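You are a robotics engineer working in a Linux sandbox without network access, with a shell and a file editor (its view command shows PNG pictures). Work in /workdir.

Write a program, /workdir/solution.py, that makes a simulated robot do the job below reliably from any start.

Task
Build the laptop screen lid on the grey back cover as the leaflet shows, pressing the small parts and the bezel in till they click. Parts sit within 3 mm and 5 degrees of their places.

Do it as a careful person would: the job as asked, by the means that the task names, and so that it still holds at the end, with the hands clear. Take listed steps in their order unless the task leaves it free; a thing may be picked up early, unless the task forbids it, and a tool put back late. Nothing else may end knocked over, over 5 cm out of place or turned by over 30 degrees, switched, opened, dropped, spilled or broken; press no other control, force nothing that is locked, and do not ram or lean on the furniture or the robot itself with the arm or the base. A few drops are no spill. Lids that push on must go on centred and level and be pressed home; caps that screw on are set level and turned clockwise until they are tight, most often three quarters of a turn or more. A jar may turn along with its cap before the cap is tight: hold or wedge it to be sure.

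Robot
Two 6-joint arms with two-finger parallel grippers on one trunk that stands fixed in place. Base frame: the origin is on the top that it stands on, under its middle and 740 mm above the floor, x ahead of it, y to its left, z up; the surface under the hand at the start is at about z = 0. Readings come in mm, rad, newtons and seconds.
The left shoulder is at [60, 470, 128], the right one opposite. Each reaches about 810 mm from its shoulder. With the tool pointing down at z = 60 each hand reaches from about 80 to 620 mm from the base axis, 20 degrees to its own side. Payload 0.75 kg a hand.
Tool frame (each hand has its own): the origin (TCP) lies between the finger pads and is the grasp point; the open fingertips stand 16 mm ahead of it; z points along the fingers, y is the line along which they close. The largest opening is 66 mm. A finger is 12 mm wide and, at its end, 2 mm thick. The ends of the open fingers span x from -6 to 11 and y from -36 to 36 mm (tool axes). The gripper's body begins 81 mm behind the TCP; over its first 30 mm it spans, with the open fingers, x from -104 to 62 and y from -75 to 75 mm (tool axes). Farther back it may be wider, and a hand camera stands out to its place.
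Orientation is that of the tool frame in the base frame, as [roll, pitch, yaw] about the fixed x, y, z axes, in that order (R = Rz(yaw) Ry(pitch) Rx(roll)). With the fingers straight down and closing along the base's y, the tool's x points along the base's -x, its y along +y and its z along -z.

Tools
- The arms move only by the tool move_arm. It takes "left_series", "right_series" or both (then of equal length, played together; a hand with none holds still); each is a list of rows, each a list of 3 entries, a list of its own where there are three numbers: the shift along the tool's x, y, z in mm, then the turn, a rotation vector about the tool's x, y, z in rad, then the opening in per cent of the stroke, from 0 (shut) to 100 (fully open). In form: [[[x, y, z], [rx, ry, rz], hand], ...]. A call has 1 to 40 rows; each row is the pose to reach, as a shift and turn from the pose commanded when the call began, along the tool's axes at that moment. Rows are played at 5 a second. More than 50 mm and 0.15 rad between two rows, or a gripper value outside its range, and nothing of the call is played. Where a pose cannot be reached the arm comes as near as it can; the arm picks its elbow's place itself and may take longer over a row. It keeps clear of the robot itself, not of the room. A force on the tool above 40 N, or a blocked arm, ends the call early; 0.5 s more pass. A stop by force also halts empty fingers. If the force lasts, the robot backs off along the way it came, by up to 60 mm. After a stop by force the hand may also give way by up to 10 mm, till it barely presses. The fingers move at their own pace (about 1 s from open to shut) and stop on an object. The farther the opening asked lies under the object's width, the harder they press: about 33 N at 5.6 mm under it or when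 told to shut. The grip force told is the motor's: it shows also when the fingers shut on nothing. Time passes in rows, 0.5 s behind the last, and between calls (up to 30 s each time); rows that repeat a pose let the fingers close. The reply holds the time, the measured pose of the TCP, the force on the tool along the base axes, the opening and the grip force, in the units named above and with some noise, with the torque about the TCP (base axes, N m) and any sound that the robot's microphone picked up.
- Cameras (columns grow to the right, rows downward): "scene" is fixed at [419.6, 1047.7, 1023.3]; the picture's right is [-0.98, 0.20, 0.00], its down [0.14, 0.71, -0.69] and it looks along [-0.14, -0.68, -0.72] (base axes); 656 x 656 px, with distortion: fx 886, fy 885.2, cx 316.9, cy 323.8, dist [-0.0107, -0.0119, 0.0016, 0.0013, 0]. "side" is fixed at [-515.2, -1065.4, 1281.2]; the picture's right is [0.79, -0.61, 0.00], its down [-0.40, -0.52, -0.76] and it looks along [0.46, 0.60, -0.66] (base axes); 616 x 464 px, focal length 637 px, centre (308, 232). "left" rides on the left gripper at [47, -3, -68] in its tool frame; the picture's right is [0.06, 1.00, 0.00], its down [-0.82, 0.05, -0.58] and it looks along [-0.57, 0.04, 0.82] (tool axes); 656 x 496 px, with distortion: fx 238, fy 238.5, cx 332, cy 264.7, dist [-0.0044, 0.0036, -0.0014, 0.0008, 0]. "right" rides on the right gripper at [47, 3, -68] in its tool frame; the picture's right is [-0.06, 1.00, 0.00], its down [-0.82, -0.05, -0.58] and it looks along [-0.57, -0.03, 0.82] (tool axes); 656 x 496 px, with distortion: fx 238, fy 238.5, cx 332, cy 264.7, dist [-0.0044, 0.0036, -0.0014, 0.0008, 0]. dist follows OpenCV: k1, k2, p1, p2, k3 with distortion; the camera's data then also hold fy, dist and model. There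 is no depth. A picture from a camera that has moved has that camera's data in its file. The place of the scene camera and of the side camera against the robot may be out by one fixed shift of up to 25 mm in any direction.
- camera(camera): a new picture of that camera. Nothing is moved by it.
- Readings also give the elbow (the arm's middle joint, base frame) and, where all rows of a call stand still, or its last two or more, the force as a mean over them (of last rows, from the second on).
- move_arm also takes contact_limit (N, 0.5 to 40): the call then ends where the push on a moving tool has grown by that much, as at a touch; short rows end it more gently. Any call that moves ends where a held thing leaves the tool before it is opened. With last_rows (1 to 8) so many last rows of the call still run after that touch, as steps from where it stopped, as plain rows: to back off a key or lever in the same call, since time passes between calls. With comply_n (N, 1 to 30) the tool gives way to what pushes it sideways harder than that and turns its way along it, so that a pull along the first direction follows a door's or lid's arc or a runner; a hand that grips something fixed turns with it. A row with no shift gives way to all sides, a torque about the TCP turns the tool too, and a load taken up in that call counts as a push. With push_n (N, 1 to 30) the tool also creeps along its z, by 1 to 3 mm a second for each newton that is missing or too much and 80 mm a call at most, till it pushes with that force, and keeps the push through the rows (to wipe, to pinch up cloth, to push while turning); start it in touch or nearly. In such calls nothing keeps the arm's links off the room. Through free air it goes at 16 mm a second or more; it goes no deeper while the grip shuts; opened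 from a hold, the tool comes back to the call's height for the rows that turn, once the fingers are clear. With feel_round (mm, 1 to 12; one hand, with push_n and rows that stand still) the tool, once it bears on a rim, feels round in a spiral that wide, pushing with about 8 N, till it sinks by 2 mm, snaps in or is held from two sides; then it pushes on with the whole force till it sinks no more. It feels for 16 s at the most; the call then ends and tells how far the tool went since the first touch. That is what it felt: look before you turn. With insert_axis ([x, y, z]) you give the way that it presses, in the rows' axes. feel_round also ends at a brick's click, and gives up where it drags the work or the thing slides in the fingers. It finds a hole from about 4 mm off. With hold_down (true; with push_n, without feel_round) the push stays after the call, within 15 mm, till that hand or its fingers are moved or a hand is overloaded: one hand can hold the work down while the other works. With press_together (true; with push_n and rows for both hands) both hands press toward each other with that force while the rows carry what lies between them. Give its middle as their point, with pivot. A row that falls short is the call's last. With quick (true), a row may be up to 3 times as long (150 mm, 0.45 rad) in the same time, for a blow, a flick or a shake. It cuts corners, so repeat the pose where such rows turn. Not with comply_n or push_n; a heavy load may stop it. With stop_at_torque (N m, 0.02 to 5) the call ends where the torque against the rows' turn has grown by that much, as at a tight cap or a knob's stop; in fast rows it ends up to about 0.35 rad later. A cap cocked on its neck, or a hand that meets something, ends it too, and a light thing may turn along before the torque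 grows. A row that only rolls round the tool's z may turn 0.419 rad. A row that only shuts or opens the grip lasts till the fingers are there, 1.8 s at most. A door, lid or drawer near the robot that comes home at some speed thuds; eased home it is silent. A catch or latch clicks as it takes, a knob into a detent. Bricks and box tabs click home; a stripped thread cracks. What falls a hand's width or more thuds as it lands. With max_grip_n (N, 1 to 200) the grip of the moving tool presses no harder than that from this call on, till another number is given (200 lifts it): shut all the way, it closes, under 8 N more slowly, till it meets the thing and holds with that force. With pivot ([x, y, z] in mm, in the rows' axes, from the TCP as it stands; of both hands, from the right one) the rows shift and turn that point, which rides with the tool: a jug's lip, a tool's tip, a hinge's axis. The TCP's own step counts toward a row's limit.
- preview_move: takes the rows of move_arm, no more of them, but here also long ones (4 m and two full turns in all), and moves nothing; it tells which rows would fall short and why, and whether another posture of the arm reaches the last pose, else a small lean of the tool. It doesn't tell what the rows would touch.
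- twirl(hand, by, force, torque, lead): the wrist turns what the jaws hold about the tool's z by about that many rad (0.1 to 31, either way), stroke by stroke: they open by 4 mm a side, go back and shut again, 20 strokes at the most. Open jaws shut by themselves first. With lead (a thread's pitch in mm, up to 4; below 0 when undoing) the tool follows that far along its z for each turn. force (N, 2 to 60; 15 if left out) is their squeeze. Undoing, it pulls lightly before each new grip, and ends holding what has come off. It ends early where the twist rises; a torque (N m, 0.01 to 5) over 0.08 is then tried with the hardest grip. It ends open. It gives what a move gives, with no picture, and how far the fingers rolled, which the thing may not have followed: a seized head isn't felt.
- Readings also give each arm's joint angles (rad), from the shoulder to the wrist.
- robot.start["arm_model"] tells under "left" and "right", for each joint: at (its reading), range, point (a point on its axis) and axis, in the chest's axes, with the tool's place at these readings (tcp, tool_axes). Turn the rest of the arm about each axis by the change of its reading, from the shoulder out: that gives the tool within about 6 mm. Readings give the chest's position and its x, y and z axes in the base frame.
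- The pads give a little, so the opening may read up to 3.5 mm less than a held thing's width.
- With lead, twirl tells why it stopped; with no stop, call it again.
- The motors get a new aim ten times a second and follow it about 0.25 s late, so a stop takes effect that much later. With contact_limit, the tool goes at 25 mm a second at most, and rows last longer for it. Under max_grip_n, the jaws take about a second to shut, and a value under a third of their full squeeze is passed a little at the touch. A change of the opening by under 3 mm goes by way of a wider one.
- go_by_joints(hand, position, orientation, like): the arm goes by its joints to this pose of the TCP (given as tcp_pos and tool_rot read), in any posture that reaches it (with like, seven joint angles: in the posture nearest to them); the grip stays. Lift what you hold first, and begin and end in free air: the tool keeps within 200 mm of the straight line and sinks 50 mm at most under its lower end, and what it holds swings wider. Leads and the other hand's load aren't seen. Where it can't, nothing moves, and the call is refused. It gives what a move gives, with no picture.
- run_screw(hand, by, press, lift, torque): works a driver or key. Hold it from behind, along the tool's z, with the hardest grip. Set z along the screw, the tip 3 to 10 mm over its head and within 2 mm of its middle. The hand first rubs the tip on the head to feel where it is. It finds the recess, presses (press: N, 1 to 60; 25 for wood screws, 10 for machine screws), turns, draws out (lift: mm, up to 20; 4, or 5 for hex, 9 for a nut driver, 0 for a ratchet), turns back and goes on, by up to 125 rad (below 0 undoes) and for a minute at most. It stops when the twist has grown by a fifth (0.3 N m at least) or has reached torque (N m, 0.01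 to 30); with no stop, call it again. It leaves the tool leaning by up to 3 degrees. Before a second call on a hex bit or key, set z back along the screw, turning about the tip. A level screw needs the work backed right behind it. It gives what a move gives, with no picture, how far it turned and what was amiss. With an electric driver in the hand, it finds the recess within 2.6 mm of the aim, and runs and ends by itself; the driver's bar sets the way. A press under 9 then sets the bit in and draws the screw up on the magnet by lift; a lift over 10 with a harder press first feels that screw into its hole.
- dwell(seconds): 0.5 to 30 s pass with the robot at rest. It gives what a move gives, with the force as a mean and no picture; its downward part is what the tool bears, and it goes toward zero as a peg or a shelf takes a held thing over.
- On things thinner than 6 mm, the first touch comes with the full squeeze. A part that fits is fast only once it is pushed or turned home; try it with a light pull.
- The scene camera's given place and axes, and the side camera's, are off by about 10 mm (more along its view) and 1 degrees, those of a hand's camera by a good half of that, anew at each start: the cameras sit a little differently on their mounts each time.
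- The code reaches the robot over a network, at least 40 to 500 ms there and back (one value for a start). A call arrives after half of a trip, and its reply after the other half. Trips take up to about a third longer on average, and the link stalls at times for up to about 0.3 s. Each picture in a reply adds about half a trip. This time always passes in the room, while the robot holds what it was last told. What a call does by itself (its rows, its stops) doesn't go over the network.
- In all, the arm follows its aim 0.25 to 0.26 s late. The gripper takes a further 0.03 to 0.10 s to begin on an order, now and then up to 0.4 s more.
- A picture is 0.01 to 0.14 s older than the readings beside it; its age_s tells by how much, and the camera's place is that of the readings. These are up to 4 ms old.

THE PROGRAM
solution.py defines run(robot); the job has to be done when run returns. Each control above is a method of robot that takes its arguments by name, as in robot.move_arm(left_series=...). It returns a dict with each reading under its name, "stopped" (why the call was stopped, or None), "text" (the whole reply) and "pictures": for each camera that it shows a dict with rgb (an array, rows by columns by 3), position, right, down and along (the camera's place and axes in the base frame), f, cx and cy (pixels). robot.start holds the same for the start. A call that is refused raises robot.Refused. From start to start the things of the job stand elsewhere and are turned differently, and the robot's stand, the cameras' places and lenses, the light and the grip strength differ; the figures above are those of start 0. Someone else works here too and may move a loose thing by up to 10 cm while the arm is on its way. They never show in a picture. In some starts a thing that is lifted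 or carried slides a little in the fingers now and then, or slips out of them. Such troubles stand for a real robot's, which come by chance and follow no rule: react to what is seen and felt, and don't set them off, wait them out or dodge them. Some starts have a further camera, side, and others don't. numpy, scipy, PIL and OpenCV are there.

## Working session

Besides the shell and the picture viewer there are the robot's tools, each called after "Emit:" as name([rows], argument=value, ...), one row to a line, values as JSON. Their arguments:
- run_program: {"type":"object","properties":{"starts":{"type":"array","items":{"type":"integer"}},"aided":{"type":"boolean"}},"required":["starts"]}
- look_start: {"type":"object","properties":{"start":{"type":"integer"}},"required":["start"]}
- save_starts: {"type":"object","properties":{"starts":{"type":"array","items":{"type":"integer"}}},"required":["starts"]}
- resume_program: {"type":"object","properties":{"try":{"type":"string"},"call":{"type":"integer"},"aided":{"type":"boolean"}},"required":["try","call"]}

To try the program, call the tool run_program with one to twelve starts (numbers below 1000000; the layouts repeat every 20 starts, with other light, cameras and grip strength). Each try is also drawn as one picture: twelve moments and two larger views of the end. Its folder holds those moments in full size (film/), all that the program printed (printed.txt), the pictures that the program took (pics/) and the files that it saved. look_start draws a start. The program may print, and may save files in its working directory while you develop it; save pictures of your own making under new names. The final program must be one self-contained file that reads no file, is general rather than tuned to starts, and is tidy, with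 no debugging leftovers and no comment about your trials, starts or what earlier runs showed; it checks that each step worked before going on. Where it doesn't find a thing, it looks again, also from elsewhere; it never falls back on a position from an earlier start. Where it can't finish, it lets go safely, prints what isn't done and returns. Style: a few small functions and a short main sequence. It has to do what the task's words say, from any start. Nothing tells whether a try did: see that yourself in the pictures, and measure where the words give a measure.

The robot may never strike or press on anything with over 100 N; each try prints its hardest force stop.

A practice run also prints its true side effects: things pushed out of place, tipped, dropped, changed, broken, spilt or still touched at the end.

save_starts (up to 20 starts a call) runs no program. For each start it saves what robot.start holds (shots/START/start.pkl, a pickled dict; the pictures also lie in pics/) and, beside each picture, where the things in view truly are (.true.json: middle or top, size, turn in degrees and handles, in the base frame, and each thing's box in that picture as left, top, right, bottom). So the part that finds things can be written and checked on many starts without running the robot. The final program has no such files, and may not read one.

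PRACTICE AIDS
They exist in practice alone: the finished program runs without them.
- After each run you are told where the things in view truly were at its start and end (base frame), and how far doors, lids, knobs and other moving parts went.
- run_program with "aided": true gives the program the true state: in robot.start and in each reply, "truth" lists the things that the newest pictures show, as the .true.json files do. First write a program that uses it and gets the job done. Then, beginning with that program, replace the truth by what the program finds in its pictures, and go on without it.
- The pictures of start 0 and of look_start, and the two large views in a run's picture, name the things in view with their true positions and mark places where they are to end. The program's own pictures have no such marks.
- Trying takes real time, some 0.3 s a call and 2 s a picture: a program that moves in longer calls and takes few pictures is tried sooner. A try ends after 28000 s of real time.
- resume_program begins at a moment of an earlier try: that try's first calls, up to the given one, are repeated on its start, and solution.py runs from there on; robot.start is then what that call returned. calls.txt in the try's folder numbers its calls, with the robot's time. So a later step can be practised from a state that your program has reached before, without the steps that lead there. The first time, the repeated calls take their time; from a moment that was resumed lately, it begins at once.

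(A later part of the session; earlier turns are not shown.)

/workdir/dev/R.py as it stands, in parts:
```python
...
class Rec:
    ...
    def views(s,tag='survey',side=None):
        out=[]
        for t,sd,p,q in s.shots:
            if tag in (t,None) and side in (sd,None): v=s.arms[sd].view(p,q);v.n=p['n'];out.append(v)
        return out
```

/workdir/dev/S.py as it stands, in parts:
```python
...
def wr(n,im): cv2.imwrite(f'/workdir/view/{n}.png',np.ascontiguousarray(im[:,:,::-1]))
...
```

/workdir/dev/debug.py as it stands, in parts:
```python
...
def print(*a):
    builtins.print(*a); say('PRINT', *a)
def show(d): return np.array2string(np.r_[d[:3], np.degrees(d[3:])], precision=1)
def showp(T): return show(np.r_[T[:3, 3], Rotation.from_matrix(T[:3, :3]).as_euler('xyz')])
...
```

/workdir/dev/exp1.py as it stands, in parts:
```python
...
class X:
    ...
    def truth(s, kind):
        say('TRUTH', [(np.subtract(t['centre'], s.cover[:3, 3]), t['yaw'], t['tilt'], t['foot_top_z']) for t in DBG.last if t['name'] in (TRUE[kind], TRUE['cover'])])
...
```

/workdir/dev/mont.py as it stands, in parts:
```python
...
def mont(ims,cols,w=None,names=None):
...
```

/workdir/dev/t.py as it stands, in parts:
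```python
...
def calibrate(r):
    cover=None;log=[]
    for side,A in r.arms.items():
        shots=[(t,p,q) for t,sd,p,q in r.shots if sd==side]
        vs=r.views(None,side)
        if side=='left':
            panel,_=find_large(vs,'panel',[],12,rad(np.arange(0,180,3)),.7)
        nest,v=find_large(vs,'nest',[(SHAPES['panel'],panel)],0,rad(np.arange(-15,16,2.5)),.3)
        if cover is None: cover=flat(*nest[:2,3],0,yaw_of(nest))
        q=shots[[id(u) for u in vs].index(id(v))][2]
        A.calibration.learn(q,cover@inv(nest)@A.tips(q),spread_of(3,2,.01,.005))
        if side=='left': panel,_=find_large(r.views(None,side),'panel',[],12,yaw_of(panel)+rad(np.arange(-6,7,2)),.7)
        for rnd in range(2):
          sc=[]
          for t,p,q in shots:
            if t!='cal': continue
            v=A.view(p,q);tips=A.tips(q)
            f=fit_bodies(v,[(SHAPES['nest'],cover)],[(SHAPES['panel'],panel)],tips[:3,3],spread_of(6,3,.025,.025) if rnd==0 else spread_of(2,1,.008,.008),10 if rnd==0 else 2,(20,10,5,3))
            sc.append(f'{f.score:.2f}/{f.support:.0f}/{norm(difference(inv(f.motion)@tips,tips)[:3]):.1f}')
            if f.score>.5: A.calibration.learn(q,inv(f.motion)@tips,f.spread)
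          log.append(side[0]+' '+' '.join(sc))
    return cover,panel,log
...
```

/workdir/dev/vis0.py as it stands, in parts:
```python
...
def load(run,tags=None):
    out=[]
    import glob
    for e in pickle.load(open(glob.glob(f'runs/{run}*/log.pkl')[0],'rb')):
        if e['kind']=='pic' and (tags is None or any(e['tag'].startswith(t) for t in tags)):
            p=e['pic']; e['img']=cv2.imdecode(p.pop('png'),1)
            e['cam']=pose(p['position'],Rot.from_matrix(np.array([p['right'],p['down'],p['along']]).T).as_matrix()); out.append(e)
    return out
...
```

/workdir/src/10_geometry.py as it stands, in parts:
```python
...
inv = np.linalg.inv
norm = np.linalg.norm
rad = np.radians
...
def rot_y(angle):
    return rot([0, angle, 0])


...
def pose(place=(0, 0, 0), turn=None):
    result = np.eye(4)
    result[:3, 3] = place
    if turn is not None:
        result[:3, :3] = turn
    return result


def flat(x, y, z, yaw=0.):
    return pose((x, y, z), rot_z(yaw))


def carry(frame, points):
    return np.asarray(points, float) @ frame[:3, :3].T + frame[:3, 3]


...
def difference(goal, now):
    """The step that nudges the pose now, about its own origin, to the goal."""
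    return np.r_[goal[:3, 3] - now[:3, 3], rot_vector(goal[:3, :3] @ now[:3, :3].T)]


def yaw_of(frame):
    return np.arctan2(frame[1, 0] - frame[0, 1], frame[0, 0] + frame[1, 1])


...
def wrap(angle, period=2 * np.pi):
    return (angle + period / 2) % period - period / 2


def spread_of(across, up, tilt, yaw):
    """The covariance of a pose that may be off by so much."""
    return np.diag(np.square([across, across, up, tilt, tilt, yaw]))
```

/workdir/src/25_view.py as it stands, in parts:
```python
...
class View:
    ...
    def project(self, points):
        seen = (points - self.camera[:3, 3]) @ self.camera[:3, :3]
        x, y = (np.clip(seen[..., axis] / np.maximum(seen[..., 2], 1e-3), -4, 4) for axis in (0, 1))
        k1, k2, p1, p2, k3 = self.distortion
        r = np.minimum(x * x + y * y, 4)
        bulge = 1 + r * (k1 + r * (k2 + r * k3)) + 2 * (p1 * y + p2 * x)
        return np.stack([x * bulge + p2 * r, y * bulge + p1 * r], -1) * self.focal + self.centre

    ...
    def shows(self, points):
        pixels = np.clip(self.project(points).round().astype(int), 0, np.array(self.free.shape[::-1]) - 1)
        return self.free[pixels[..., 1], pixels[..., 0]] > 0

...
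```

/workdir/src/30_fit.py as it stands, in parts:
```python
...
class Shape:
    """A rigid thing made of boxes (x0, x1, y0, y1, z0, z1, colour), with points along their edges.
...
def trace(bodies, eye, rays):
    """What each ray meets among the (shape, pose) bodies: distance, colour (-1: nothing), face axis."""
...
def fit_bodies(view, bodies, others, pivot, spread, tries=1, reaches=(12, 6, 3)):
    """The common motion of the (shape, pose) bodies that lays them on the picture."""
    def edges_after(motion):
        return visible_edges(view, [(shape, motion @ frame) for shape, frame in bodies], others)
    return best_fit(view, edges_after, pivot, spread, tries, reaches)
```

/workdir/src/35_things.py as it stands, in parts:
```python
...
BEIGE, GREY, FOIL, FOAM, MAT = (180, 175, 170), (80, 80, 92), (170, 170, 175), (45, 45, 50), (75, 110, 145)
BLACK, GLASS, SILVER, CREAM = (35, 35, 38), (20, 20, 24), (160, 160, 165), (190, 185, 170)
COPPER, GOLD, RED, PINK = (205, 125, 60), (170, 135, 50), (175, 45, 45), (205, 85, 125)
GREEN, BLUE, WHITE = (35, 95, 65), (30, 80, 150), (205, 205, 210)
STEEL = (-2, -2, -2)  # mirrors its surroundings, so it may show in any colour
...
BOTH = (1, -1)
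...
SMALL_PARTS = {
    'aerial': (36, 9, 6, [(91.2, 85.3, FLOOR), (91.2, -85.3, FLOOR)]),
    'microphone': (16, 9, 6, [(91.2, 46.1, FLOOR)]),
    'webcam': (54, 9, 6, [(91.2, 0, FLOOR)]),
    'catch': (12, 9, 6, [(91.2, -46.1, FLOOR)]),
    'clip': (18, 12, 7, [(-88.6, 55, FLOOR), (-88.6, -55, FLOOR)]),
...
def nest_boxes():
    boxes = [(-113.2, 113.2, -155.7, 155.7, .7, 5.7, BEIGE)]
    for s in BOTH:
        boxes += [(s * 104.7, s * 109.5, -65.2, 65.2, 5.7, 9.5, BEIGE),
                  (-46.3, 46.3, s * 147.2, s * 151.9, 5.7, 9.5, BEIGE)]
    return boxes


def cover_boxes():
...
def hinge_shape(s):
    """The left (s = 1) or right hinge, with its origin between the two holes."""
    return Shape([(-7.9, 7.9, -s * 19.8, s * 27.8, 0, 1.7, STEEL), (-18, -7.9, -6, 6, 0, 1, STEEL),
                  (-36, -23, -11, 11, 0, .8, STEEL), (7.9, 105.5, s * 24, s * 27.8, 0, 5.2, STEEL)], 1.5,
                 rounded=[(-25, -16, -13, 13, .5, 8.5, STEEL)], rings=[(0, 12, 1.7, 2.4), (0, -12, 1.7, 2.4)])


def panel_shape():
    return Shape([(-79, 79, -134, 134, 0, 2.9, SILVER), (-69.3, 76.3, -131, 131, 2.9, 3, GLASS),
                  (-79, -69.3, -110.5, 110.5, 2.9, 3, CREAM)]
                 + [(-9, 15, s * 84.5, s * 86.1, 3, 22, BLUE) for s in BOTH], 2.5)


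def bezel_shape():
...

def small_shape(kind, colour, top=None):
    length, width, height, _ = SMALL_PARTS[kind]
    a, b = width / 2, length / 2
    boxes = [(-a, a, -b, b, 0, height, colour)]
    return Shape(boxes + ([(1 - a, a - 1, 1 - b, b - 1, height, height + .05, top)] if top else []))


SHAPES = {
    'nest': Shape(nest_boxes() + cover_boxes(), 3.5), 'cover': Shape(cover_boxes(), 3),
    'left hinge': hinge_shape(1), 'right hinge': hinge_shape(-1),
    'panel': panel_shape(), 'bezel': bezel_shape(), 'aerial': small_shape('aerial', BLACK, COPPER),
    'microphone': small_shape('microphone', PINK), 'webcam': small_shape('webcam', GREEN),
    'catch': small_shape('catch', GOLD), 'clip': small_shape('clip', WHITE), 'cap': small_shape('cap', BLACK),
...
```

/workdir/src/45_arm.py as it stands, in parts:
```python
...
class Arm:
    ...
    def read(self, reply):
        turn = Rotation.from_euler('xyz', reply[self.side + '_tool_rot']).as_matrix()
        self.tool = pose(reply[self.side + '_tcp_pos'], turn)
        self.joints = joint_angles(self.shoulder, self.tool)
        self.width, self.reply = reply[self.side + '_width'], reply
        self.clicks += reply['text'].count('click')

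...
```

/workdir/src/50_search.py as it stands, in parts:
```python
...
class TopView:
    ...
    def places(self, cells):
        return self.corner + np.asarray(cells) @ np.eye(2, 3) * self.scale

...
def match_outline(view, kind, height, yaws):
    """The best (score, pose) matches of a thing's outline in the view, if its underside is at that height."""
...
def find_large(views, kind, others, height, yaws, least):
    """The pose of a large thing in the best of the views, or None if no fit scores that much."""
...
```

```bash
cd /workdir/dev && export OMP_NUM_THREADS=1 OPENBLAS_NUM_THREADS=1; (python3 t.py 55 56 57 58 59 > /tmp/b.txt 2>&1 &) ; cat > u.py <<'EOF'
from R import *
r=Rec(54);vs=r.views(None,'left');T=r.truth['cover'][0]
panel,_=find_large(vs,'panel',[],12,rad(np.arange(0,180,3)),.7);print(showp(panel),showp(r.truth['panel'][0]),len(r.truth['panel']))
for i,v in enumerate(vs):
    print(i,[(round(float(s),2),show(difference(U,T))) for s,U in match_outline(v,'nest',0,rad(np.arange(-15,16,2.5)))][:2])
wr('v',mont([v.rgb for v in (vs[0],vs[7],vs[8],vs[9])],2))
EOF
python3 u.py
```

```text
[367.5 -14.5  14.4  -1.8   0.9 136.2] [364. -11.  16.   0.   0. 136.] 1
0 [(0.05, '[-35.9 649.1   0.    0.    0.    0. ]'), (0.05, '[-67.9 649.1   0.    0.    0.    0. ]')]
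1 [(0.09, '[-37.7 352.8   0.    0.    0.    0. ]'), (0.08, '[-241.7  664.8    0.     0.     0.     0. ]')]
2 [(0.08, '[ 25.1 826.6   0.    0.    0.    0. ]'), (0.08, '[149.1 846.6   0.    0.    0.    5. ]')]
3 [(0.13, '[ 12.7 754.5   0.    0.    0.    0. ]'), (0.12, '[ 68.7 754.5   0.    0.    0.   -2.5]')]
4 [(0.18, '[ 89.  859.8   0.    0.    0.    0. ]'), (0.17, '[ 89.  827.8   0.    0.    0.    0. ]')]
5 [(0.15, '[295.2 740.1   0.    0.    0.    0. ]'), (0.15, '[287.2 452.1   0.    0.    0.    0. ]')]
6 [(0.09, '[289.5 355.4   0.    0.    0.    0. ]'), (0.07, '[ 89.5 635.4   0.    0.    0.    0. ]')]
7 [(0.09, '[6.9 5.6 0.  0.  0.  0. ]'), (0.07, '[  6.9 -54.4   0.    0.    0.    0. ]')]
8 [(0.12, '[ 5.9 -9.6  0.   0.   0.   0. ]'), (0.06, '[-38.1  -9.6   0.    0.    0.    0. ]')]
9 [(0.07, '[  5.5 -19.1   0.    0.    0.    0. ]'), (0.06, '[5.5 0.9 0.  0.  0.  0. ]')]
10 [(0.1, '[215.3 -12.5   0.    0.    0.    0. ]'), (0.07, '[  7.3 -56.5   0.    0.    0.    0. ]')]
11 [(0.08, '[210.6   3.3   0.    0.    0.    0. ]'), (0.07, '[  2.6 -76.7   0.    0.    0.    0. ]')]
```

```bash
cd /workdir/dev && export OMP_NUM_THREADS=1 OPENBLAS_NUM_THREADS=1; sed -i "s/nest,v=find_large(vs,'nest'/nest,v=find_large([v for v in vs if abs(v.camera[1,3])<200],'nest'/" t.py; python3 t.py 54; cp t.py cal.py; sleep 45; cat /tmp/b.txt; cat >> R.py <<'EOF'
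def Cal(k):
    r=Rec(k);r.cover,r.panel,errs=pickle.load(open(f'/workdir/dev/cache/c{k}.pkl','rb'))
    for s,e in errs.items(): r.arms[s].calibration.errors=e
    M=r.cover@inv(r.truth['cover'][0]);r.truth={k:[M@T for T in L] for k,L in r.truth.items()};return r
def mosaic(vs,scale=2.5,x=(-120,760),y=(-1000,1100)):
    X,Y=np.meshgrid(np.arange(x[1],x[0],-scale),np.arange(y[1],y[0],-scale),indexing='ij');P=np.dstack([X,Y,X*0]);im=np.zeros(P.shape,'u1');best=np.full(X.shape,1e9)
    for v in vs:
        px=v.project(P).astype('f4');d=norm(P-v.camera[:3,3],axis=2);ok=(cv2.remap(v.free,px,None,0)>0)&(d<best)
        im[ok]=cv2.remap(v.rgb,px,None,1)[ok];best[ok]=d[ok]
    return im
EOF
cat > u.py <<'EOF'
from R import *
ks=list(map(int,sys.argv[1:]))
wr('v',mont([mosaic(Cal(k).views()) for k in ks],2,None,list(map(str,ks))))
EOF
python3 u.py 40 41 42 43 44 45 46 47
```

```text
54 19 [ 3.8 -3.   0.   0.   0.  -0.2] panel [-0.3 -0.3 -0.3  0.1 -0.4  0.4] 
    l 0.73/388/0.1 0.66/270/0.6 0.63/153/0.4 | r 0.79/511/0.5 0.73/567/0.5 0.77/511/0.3 0.69/569/0.2 0.74/403/0.2
```

View /workdir/view/v.png

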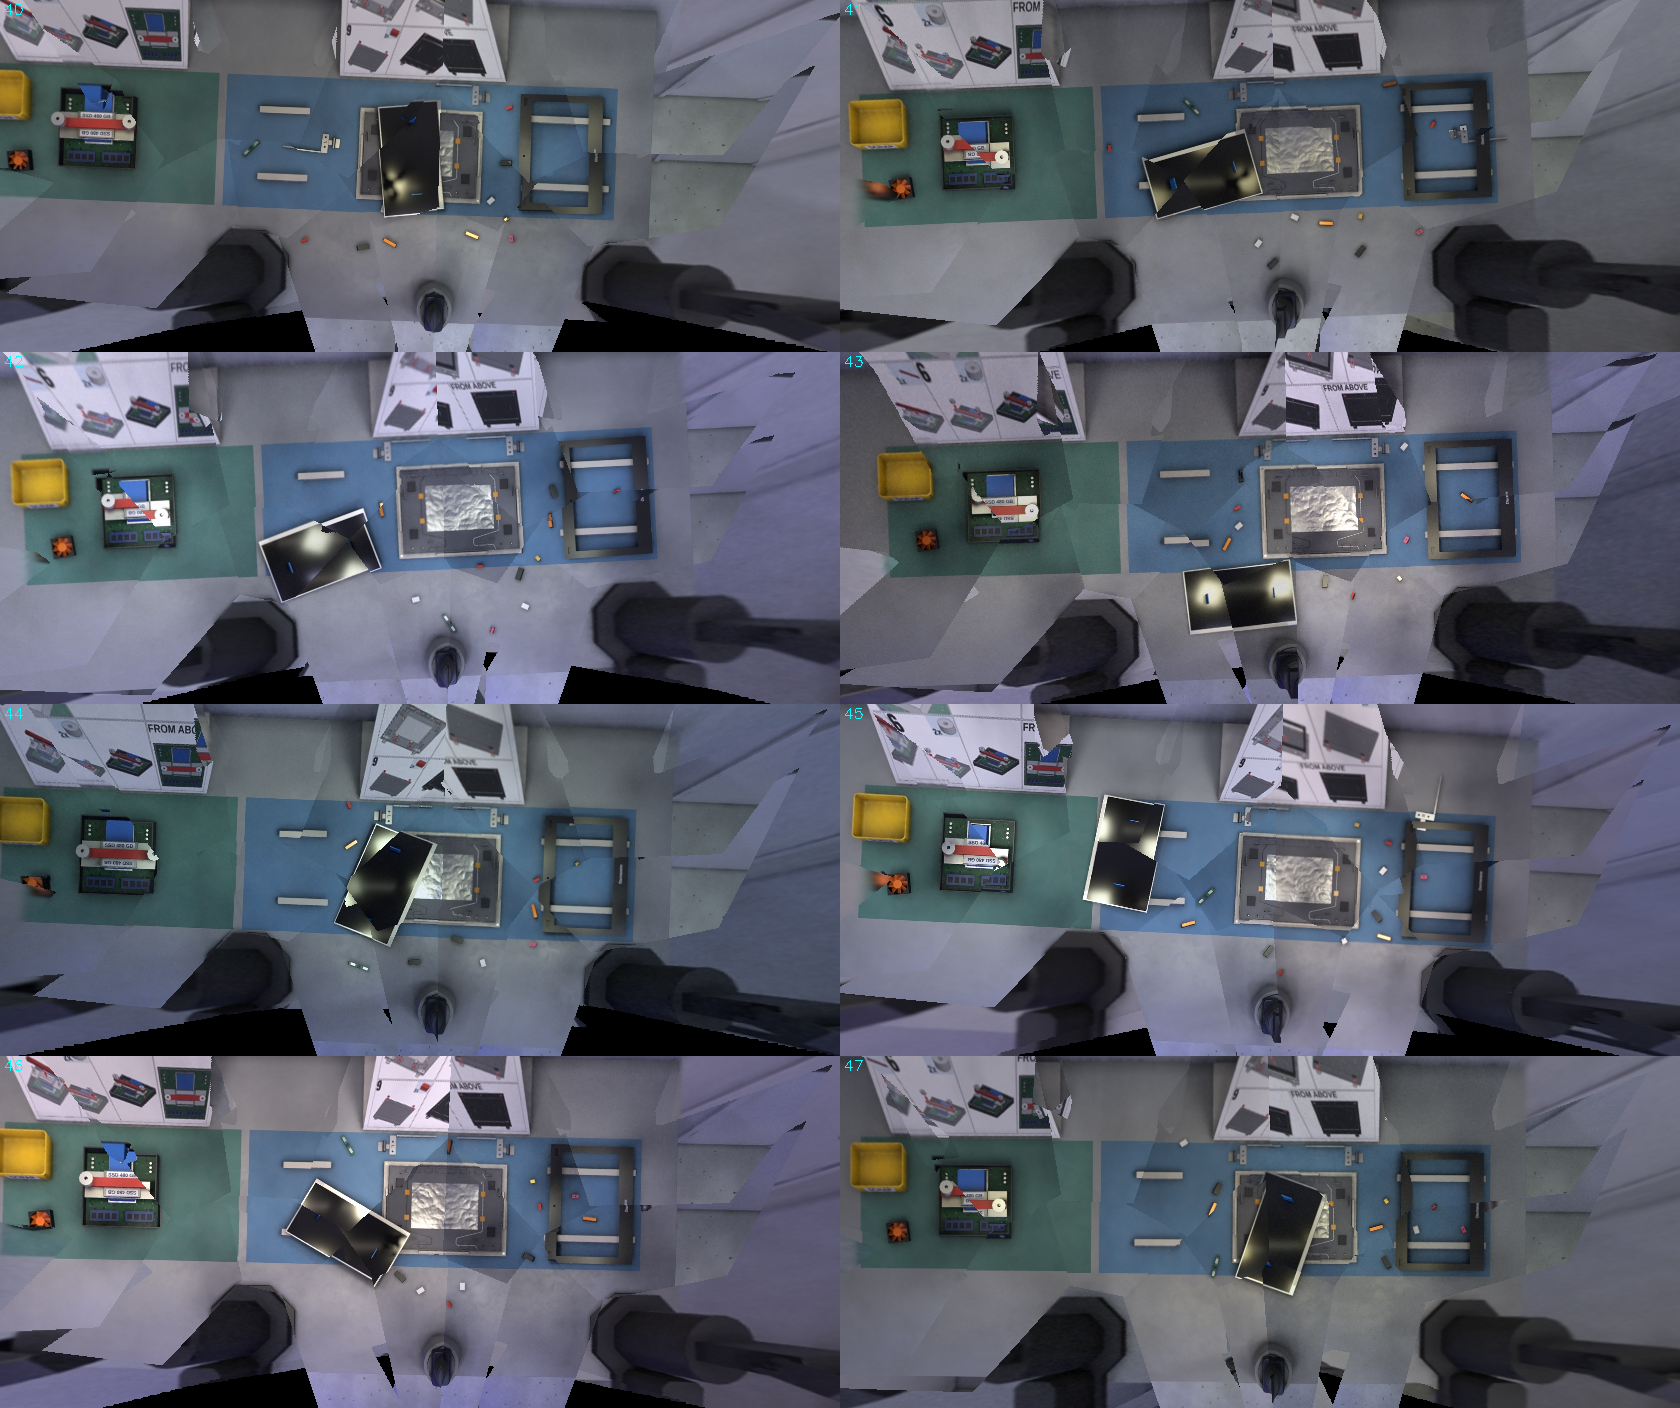

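```bash
cat /tmp/b.txt
```

```text
(no output)
```

```bash
cd /workdir/dev && export OMP_NUM_THREADS=1 OPENBLAS_NUM_THREADS=1; cat /tmp/b.txt | grep -v '^  '; cat > u.py <<'EOF'
from R import *
out=[]
for k in map(int,sys.argv[2:]):
    r=Cal(k)
    for (t,sd,p,q),v in zip(r.shots,r.views(None)):
        for kind in SMALL_PARTS:
            for T in r.truth[kind]:
                c=carry(T,(0,0,SMALL_PARTS[kind][2]));eye=v.camera[:3,3]
                if not v.shows(carry(T,SHAPES[kind].points)).all() or norm(c-eye)>1.45*eye[2]: continue
                if trace([(SHAPES['panel'],r.panel)],eye,(c-eye)[None])[0][0]<1.02: continue
                f=fit_bodies(v,[(SHAPES[kind],T)],[],T[:3,3],spread_of(5,.5,.005,.02),6,(8,4,3));U=f.motion@T
                l,w,h,_=SMALL_PARTS[kind];g=np.array([(a*w,b*l,h) for a in (-.2,0,.2) for b in np.linspace(-.38,.38,9)])
                col=cv2.remap(v.smooth,v.project(carry(U,g)).astype('f4')[None],None,1)[0]
                X,Y=np.meshgrid(np.arange(-14,14,.8),np.arange(-32,32,.8),indexing='ij')
                crop=cv2.remap(v.rgb,v.project(carry(U,np.dstack([X,Y,X*0+h]))).astype('f4'),None,cv2.INTER_CUBIC)
                out.append(dict(k=k,sd=sd,n=v.n,kind=kind,score=f.score,col=col,crop=crop,err=(U-T)[:2,3],pos=T[:2,3],dist=norm(c-eye)))
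pickle.dump(out,open(f'cache/parts{sys.argv[1]}.pkl','wb'))
EOF
(python3 u.py a $(seq 40 49) & python3 u.py b $(seq 50 59); wait); cat > t.py <<'EOF'
from R import *
D=pickle.load(open('cache/partsa.pkl','rb'))+pickle.load(open('cache/partsb.pkl','rb'));rng=np.random.default_rng(0);ims=[]
for kind in SMALL_PARTS:
    L=[d for d in D if d['kind']==kind];print(kind,len(L),np.percentile([d['score']*100 for d in L],[2,10,50,90]),'err',np.percentile([norm(d['err']) for d in L],[50,90,98]))
    ims+=[L[i]['crop'] for i in rng.choice(len(L),57,len(L)<57)]
wr('v',mont(ims,19))
EOF
python3 t.py
```

```text
55 18 [2.9 7.8 0.  0.  0.  1.2] panel [ 7.9 -1.3  0.5 -0.1 -2.  -0.1] 
56 23 [ 3.3 -2.   0.   0.   0.  -0.1] panel [ 1.  -2.5 -0.4 -0.9 -4.4 -0.1] 
57 19 [ 6.4 -0.4  0.   0.   0.   1.1] panel [ 4.2  2.3 -1.1 -0.1 -0.7  0.6] 
58 17 [ 4.1  2.8  0.   0.   0.  -1.8] panel [ 1.  -0.5 -0.6  2.5 -0.   0.3] 
59 19 [14.1 -4.8  0.   0.   0.  -1.2] panel [-4.6  2.5 -1.7  0.8 -5.4 -0.4] 
aerial 170 [44.2 66.  78.1 87.1] err [1.2 3.7 7.1]
microphone 73 [53.7 72.2 82.  91. ] err [1.4 4.6 8.2]
webcam 67 [43.7 60.  69.9 77.3] err [1.5 4.5 7.1]
catch 86 [61.1 73.3 80.4 86.7] err [1.2 3.9 6.2]
clip 198 [47.1 56.1 70.7 86.4] err [1.2 3.8 6.5]
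cap 187 [45.7 64.9 81.2 88.2] err [1.2 3.8 5.7]
bumper 177 [36.9 58.8 77.6 87.2] err [1.1 4.  6.7]
```

View /workdir/view/v.png

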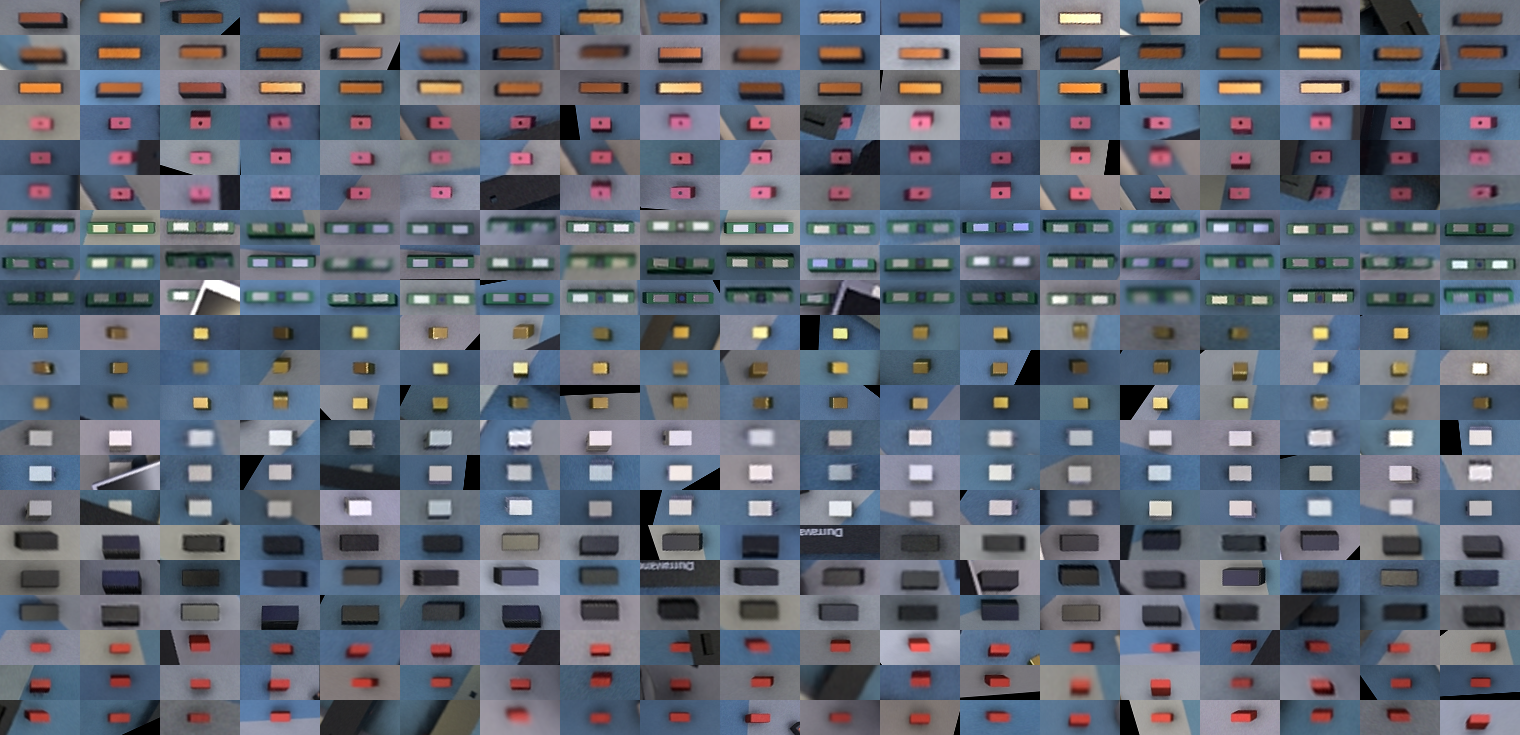

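```bash
cd /workdir/dev && cat > t.py <<'EOF'
from R import *
D=pickle.load(open('cache/partsa.pkl','rb'))+pickle.load(open('cache/partsb.pkl','rb'));ims=[]
for kind in SMALL_PARTS:
    L=[d for d in D if d['kind']==kind and d['score']>.58 and norm(d['err'])<6]
    c=np.array([np.median(d['col'],0) for d in L]);hsv=cv2.cvtColor((c/255).astype('f4')[None],cv2.COLOR_RGB2HSV)[0]
    bg=np.array([np.median(d['crop'][[0,-1]].reshape(-1,3),0).max() for d in L]);P=[0,2,10,50,90,98,100]
    print(kind,'H',np.percentile(wrap(hsv[:,0],360),P),'S',np.percentile(hsv[:,1]*100,P),'\n    V',np.percentile(hsv[:,2]*100,P),'rel',np.percentile(hsv[:,2]*255/(bg+1),P))
    L=[d for d in L if d['dist']<260];ims.append(cv2.resize(np.mean([d['crop'] for d in L],0).astype('u1'),None,fx=6,fy=6,interpolation=cv2.INTER_CUBIC))
wr('v',mont(ims,3))
EOF
python3 t.py
```

```text
aerial H [ 8.1 13.4 20.2 24.  33.1 51.9 58.2] S [20.1 29.6 50.6 64.8 72.9 75.1 77.1] 
    V [35.1 38.3 44.6 62.6 97.4 99.5 99.7] rel [0.7 0.8 0.9 1.2 1.7 2.  2.2]
microphone H [-29.4 -26.1 -24.3 -17.7 -11.7 -10.   -9.7] S [41.1 41.6 44.7 48.4 52.4 54.2 54.7] 
    V [38.  49.8 59.8 72.  85.2 88.5 93.6] rel [0.8 1.1 1.2 1.4 1.6 1.7 2.6]
webcam H [-179.5 -179.2 -173.9  111.7  166.2  172.   176. ] S [ 5.1  6.1  7.  14.  22.9 24.7 26.3] 
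    V [32.  35.9 42.9 57.9 75.3 81.8 83. ] rel [0.7 0.8 0.9 1.1 1.3 1.4 1.7]
catch H [32.4 33.2 36.  41.2 49.  53.8 61.4] S [ 1.6 28.7 41.3 49.8 58.6 60.9 64.1] 
    V [21.9 30.2 39.6 57.5 91.7 98.1 99.6] rel [0.7 0.7 0.7 1.1 1.8 2.2 3. ]
clip H [-158.4 -153.3 -148.5  -55.3   38.3   86.6  161.3] S [ 0.2  0.7  1.9  4.2  8.8 12.1 13.3] 
    V [39.1 63.4 71.6 85.8 95.4 99.6 99.9] rel [1.  1.5 1.5 1.5 1.6 1.7 1.8]
cap H [-174.8 -154.9 -138.8 -114.1   55.   116.1  173.2] S [ 0.5  2.1  3.5 11.5 24.8 37.1 49.1] 
    V [11.6 13.8 16.6 24.7 34.6 47.5 60.6] rel [0.3 0.3 0.4 0.5 0.6 0.8 0.9]
bumper H [-5.9 -4.3 -0.5  2.6  4.5  5.7  7.1] S [50.2 51.9 56.4 64.1 69.3 71.4 73.1] 
    V [45.9 48.7 55.8 67.6 81.4 90.  95.4] rel [1.  1.1 1.1 1.3 1.4 1.5 3.4]
```

View /workdir/view/v.png

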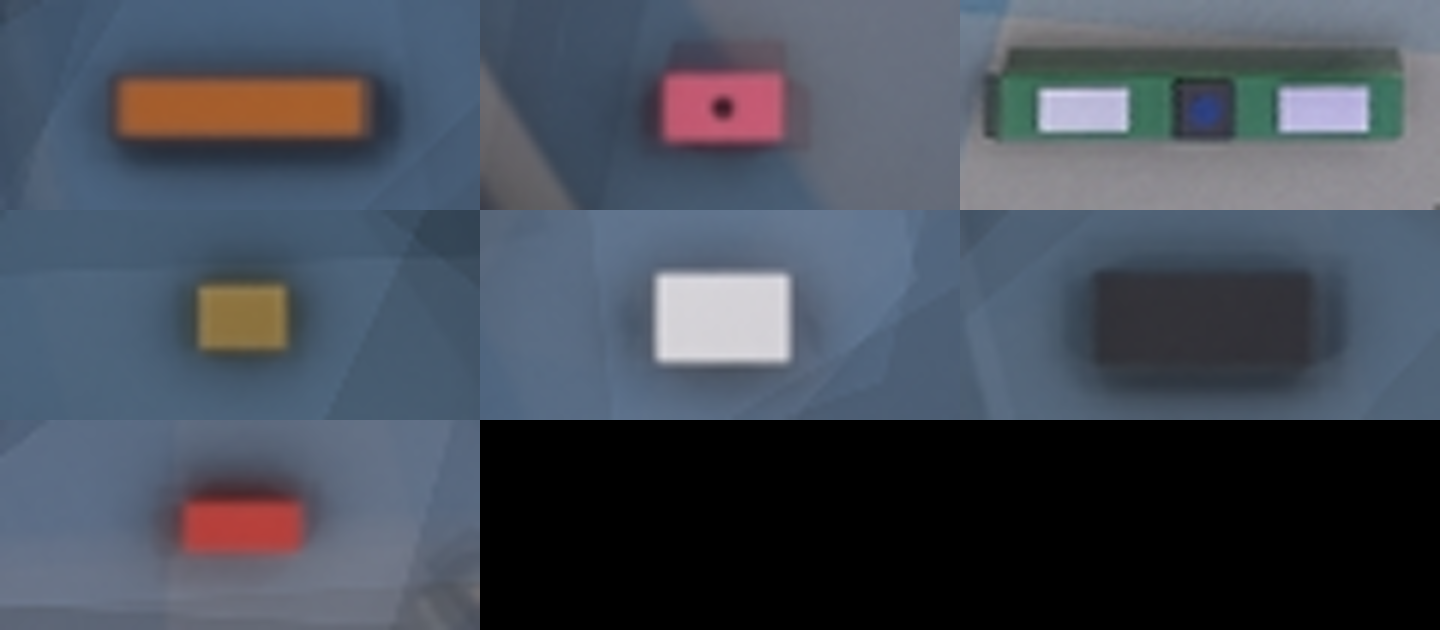

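```bash
cd /workdir && python3 - <<'EOF'
import re
s=open('src/35_things.py').read()
a=s.index("def small_shape"); 
s=s[:a]+'''def small_shape(kind, colour, *marks):
    """A small part, with marks (x0, x1, y0, y1, colour) on its top."""
    length, width, height, _ = SMALL_PARTS[kind]
    return Shape([(-width / 2, width / 2, -length / 2, length / 2, 0, height, colour)]
                 + [(*mark[:4], height, height + .05, mark[4]) for mark in marks])


def bars_shape(length):
    return Shape([(s * 77.5, s * 92.5, -length / 2, length / 2, 0, 12, BEIGE) for s in BOTH], 2.5)


SHAPES = {
    'nest': Shape(nest_boxes() + cover_boxes(), 3.5), 'cover': Shape(cover_boxes(), 3),
    'left hinge': hinge_shape(1), 'right hinge': hinge_shape(-1), 'panel': panel_shape(), 'bezel': bezel_shape(),
    'aerial': small_shape('aerial', BLACK, (-3.8, 3.8, -16.7, 16.7, COPPER)),
    'webcam': small_shape('webcam', GREEN, (-3, 3, 10, 22, FOIL), (-3, 3, -22, -10, FOIL), (-4, 4, -4, 4, FOAM)),
    'microphone': small_shape('microphone', PINK), 'catch': small_shape('catch', GOLD),
    'clip': small_shape('clip', WHITE), 'cap': small_shape('cap', BLACK), 'bumper': small_shape('bumper', RED),
    'long bars': bars_shape(220), 'short bars': bars_shape(120),
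    'leaflet': Shape([(0, 328, -210, 210, -3, 0, WHITE)], 6),
    'table': Shape([(-80, 800, -800, 1000, -20, 0, STEEL)], 500),
}
'''
open('src/35_things.py','w').write(s)
EOF
cd dev; cat > t.py <<'EOF'
from R import *
def cands(views, kind, others, height, yaws, n=5):
    matches = [(score, view, frame) for view in views for score, frame in match_outline(view, kind, height, yaws)];out=[]
    for s, view, frame in sorted(matches, key=lambda match: -match[0])[:n]:
        for start in [frame] + [frame @ flat(0, 0, 0, np.pi)] * (kind in ('panel', 'bezel')):
            fit = fit_bodies(view, [(SHAPES[kind], start)], others, start[:3, 3], spread_of(6, 8, .05, .04) if kind=='bezel' else spread_of(3,1.5,.01,.03), 4, (16, 8, 4, 3) if kind=='bezel' else (8,4,3))
            out.append((fit.score,fit.support,s,fit.motion@start))
    return sorted(out,key=lambda m:-m[0]*m[1]**.5)
def rep(ms,T):
    good=[m for m in ms if norm((m[3]-T)[:3,3])<20 and abs(wrap(yaw_of(m[3])-yaw_of(T)))<.3]+[(0,0,0,T)];bad=[m for m in ms if not any(m is g for g in good)]+[(0,0,0)]
    return f"{good[0][0]:.2f},{good[0][1]:.0f},{good[0][2]:.2f}/{bad[0][0]:.2f},{bad[0][1]:.0f},{bad[0][2]:.2f} {np.round(difference(good[0][3],T)[:3]).astype(int)}",good[0][3]
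for k in map(int,sys.argv[1:]):
    r=Cal(k);t=time.time();vs=[v for v in r.views() if v.camera[1,3]<560];known=[(SHAPES['nest'],r.cover),(SHAPES['panel'],r.panel)];out=[];P={}
    for kind,z,yaws,T in (('bezel',12,np.arange(0,180,3),r.truth['bezel'][0]),('long bars',0,np.arange(-9,10,1.5),r.cover@pose((15,-365,0))),('short bars',0,np.arange(-9,10,1.5),r.cover@pose((15,365,0))),
        ('left hinge',0,np.arange(0,360,3),r.truth['left hinge'][0]),('right hinge',0,np.arange(0,360,3),r.truth['right hinge'][0])):
        s,U=rep(cands(vs,kind,known,z,rad(yaws)),T);out.append(s);P[kind]=U
        if 'hinge' not in kind: known.append((SHAPES[kind],U))
    print(k,' | '.join(out),round(time.time()-t),flush=True);pickle.dump(P,open(f'cache/L{k}.pkl','wb'))
EOF
export OMP_NUM_THREADS=1 OPENBLAS_NUM_THREADS=1; (timeout 560 python3 t.py $(seq 40 49) > /tmp/a.txt 2>&1 &  timeout 560 python3 t.py $(seq 50 59) > /tmp/b.txt 2>&1; wait); cat /tmp/a.txt /tmp/b.txt
```

```text
40 0.74,748,0.41/0.62,624,0.41 [ 3  0 -1] | 0.56,118,0.34/0.52,103,0.32 [  4 -15  -1] | 0.00,0,0.00/0.93,116,0.33 [0 0 0] | 0.87,146,0.50/0.95,36,0.46 [ 0 -1  0] | 0.00,0,0.00/0.47,29,0.43 [0 0 0] 129
41 0.76,787,0.47/0.58,591,0.47 [-1 -2 -1] | 0.68,139,0.34/0.57,128,0.31 [-1 -2 -1] | 0.00,0,0.00/0.68,106,0.56 [0 0 0] | 0.75,73,0.42/0.80,27,0.43 [ 3 -3  0] | 0.00,0,0.00/0.90,43,0.42 [0 0 0] 108
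42 0.79,780,0.47/0.60,476,0.29 [-1  1  1] | 0.55,106,0.35/0.47,110,0.32 [  1 -10   0] | 0.00,0,0.00/0.62,80,0.56 [0 0 0] | 0.00,0,0.00/0.92,104,0.42 [0 0 0] | 0.81,91,0.46/0.72,125,0.44 [0 1 0] 109
43 0.76,713,0.42/0.63,433,0.32 [ 1 -1  0] | 0.00,0,0.00/0.48,100,0.38 [0 0 0] | 0.62,110,0.43/0.96,71,0.51 [  3 -18   0] | 0.00,0,0.00/0.80,45,0.45 [0 0 0] | 0.78,113,0.46/0.65,61,0.42 [ 1  0 -1] 136
50 0.76,803,0.44/0.64,670,0.44 [ 3  1 -1] | 0.67,135,0.31/0.54,114,0.29 [ 4  1 -1] | 0.00,0,0.00/0.92,114,0.33 [0 0 0] | 0.82,92,0.48/0.00,0,0.43 [ 0 -4  0] | 0.79,80,0.48/0.25,7,0.43 [2 3 0] 122
51 0.76,835,0.45/0.61,664,0.45 [6 1 3] | 0.84,187,0.36/0.79,176,0.29 [7 1 2] | 0.81,159,0.64/0.85,145,0.57 [  2 -20   0] | 0.82,138,0.50/0.52,24,0.45 [ 1 -2  0] | 0.00,0,0.00/0.50,53,0.41 [0 0 0] 109
52 0.81,728,0.51/0.59,532,0.51 [-1  0  0] | 0.61,116,0.32/0.63,138,0.31 [ 0  0 -1] | 0.00,0,0.00/0.94,94,0.55 [0 0 0] | 0.92,179,0.57/0.63,101,0.43 [-1  1 -1] | 0.83,91,0.54/0.96,46,0.44 [ 0  1 -1] 108
53 0.74,764,0.46/0.66,544,0.28 [ 1 -1 -1] | 0.76,188,0.37/0.48,81,0.25 [ 1 -1  0] | 0.00,0,0.00/0.76,131,0.56 [0 0 0] | 0.00,0,0.00/0.00,0,0.42 [0 0 0] | 0.83,142,0.51/0.00,0,0.43 [ 1  1 -1] 129
```

```bash
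cd /workdir/dev && cat > u.py <<'EOF'
from R import *
ims=[];names=[]
for k in range(40,60):
    r=Cal(k);vs=r.views()
    for kind,s in (('left hinge',1),('right hinge',-1)):
        T=r.truth[kind][0];P=carry(T,SHAPES[kind].points)
        for v in sorted(vs,key=lambda v:norm(v.camera[:3,3]-T[:3,3])-300*v.shows(P).mean())[:2]:
            X,Y=np.meshgrid(np.arange(-50,120,.9),np.arange(-32,40,.9)*s)
            ims.append(cv2.remap(v.rgb,v.project(carry(T,np.dstack([X,Y,X*0+2]))).astype('f4'),None,cv2.INTER_CUBIC));names.append(f'{k}{kind[0]}')
wr('v',mont(ims,8,None,names))
EOF
python3 u.py
```

```text
(no output)
```

View /workdir/view/v.png

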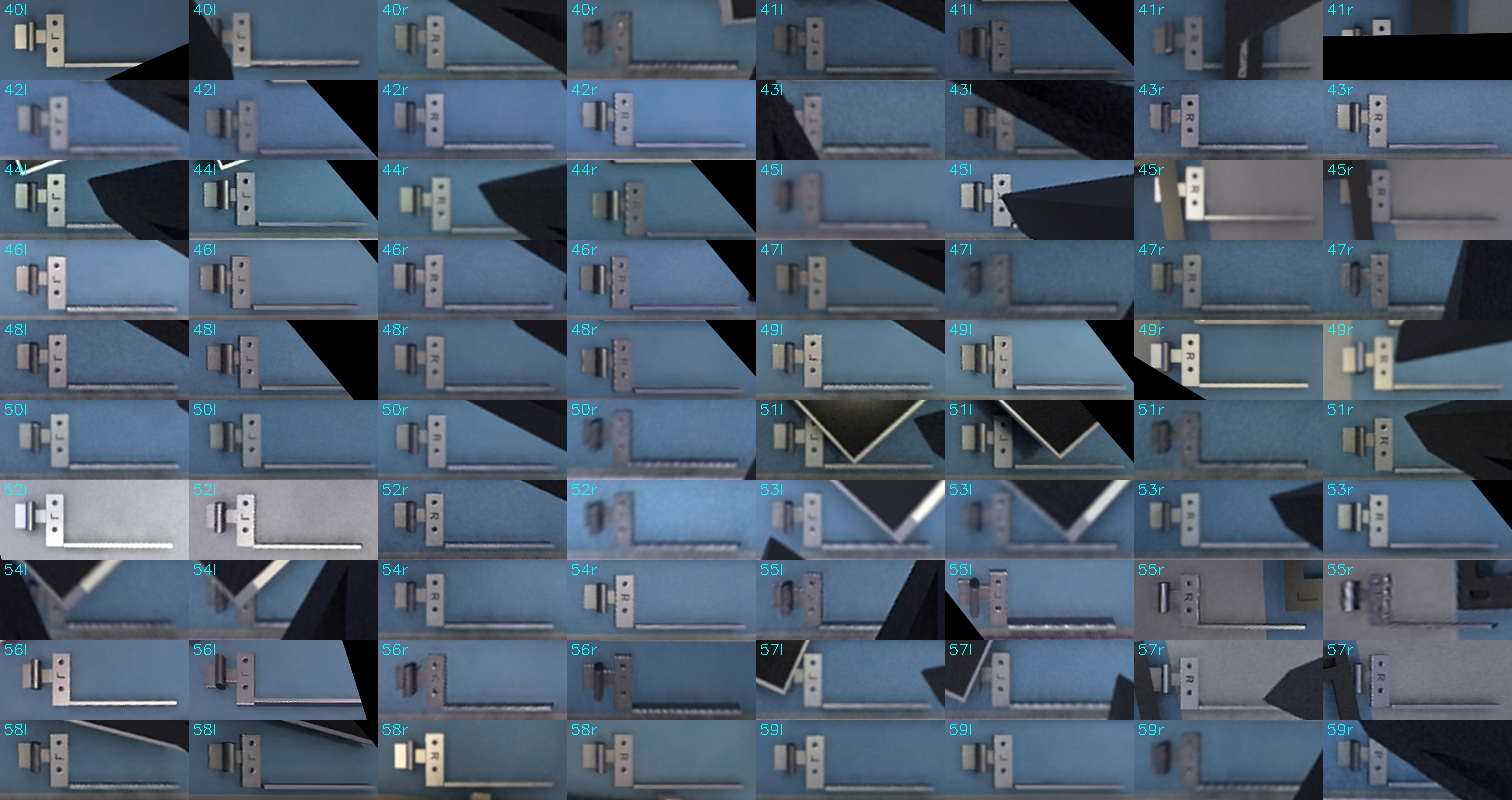

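```bash
cd /workdir && python3 - <<'EOF'
s=open('src/35_things.py').read()
a=s.index("def bars_shape"); b=s.index("SHAPES = {")
s=s[:a]+s[b:]
s=s.replace("'long bars': bars_shape(220), 'short bars': bars_shape(120),","'long bar': Shape([(-7.5, 7.5, -110, 110, 0, 12, BEIGE)], 2.5),\n    'short bar': Shape([(-7.5, 7.5, -60, 60, 0, 12, BEIGE)], 2.5),")
open('src/35_things.py','w').write(s)
EOF
cat > dev/new.py <<'EOF'
from R import *
def cover_up(view, bodies, margin):
    free = view.free.copy()
    for shape, frame in bodies:
        for low, high in zip(shape.low - margin * np.array([1, 1, 0]), shape.high + margin * np.array([1, 1, 0])):
            corners = carry(frame, list(itertools.product(*zip(low, high))))
            if shape.size.max() > 100:
                corners = np.linspace(corners, corners[:, None], 8).reshape(-1, 3)
            corners = corners[(corners - view.camera[:3, 3]) @ view.camera[:3, 2] > .3 * norm(corners - view.camera[:3, 3], axis=1)]
            if len(corners):
                cv2.fillConvexPoly(free, cv2.convexHull(view.project(corners).round().astype('i4')), 0)
    return free
class Ground(TopView):
    def __init__(s, view, bodies, cover):
        super().__init__(view, 5, 1.5)
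        cells = np.indices(s.free.shape).transpose(1, 2, 0); places = s.places(cells)
        s.free = cv2.remap(cover_up(view, bodies, 4), view.project(places).astype('f4'), None, cv2.INTER_NEAREST)
        filled = np.where(s.free[..., None], s.rgb, 255 * (cells.sum(2, keepdims=True) % 2)).astype('u1')
        ground = cv2.medianBlur(filled, 41).astype('f4')
        change = np.log((s.rgb + 15) / (ground + 15)); s.brightness = change.mean(2)
        contrast = np.hypot(s.brightness, 1.5 * norm(change - s.brightness[..., None], axis=2))
        s.stands_out = np.clip((contrast - .07) / .14, 0, 1) * s.free
EOF
cd dev; cat > t.py <<'EOF'
from new import *
ims=[]
for k,i in ((55,-3),(45,-4),(41,-4),(42,7),(52,0),(54,-1)):
    r=Cal(k);v=r.views()[i];t=time.time()
    g=Ground(v,[(SHAPES['nest'],r.cover),(SHAPES['panel'],r.panel),(SHAPES['bezel'],r.truth['bezel'][0]),(SHAPES['leaflet'],r.cover@pose((190,0,0),rot_y(-rad(54))))],r.cover);print(time.time()-t,g.free.shape)
    m=(g.stands_out[...,None]*[255,255,255]+(g.free==0)[...,None]*[0,0,90]).astype('u1');ims+=[g.rgb.astype('u1')[::-1,::-1],m[::-1,::-1]]
wr('v',mont(ims,4))
EOF
python3 t.py
```

```text
0.09845781326293945 (445, 445)
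0.09145116806030273 (458, 458)
0.08592581748962402 (441, 441)
0.09444403648376465 (448, 448)
0.10608148574829102 (431, 431)
0.09846043586730957 (464, 464)
```

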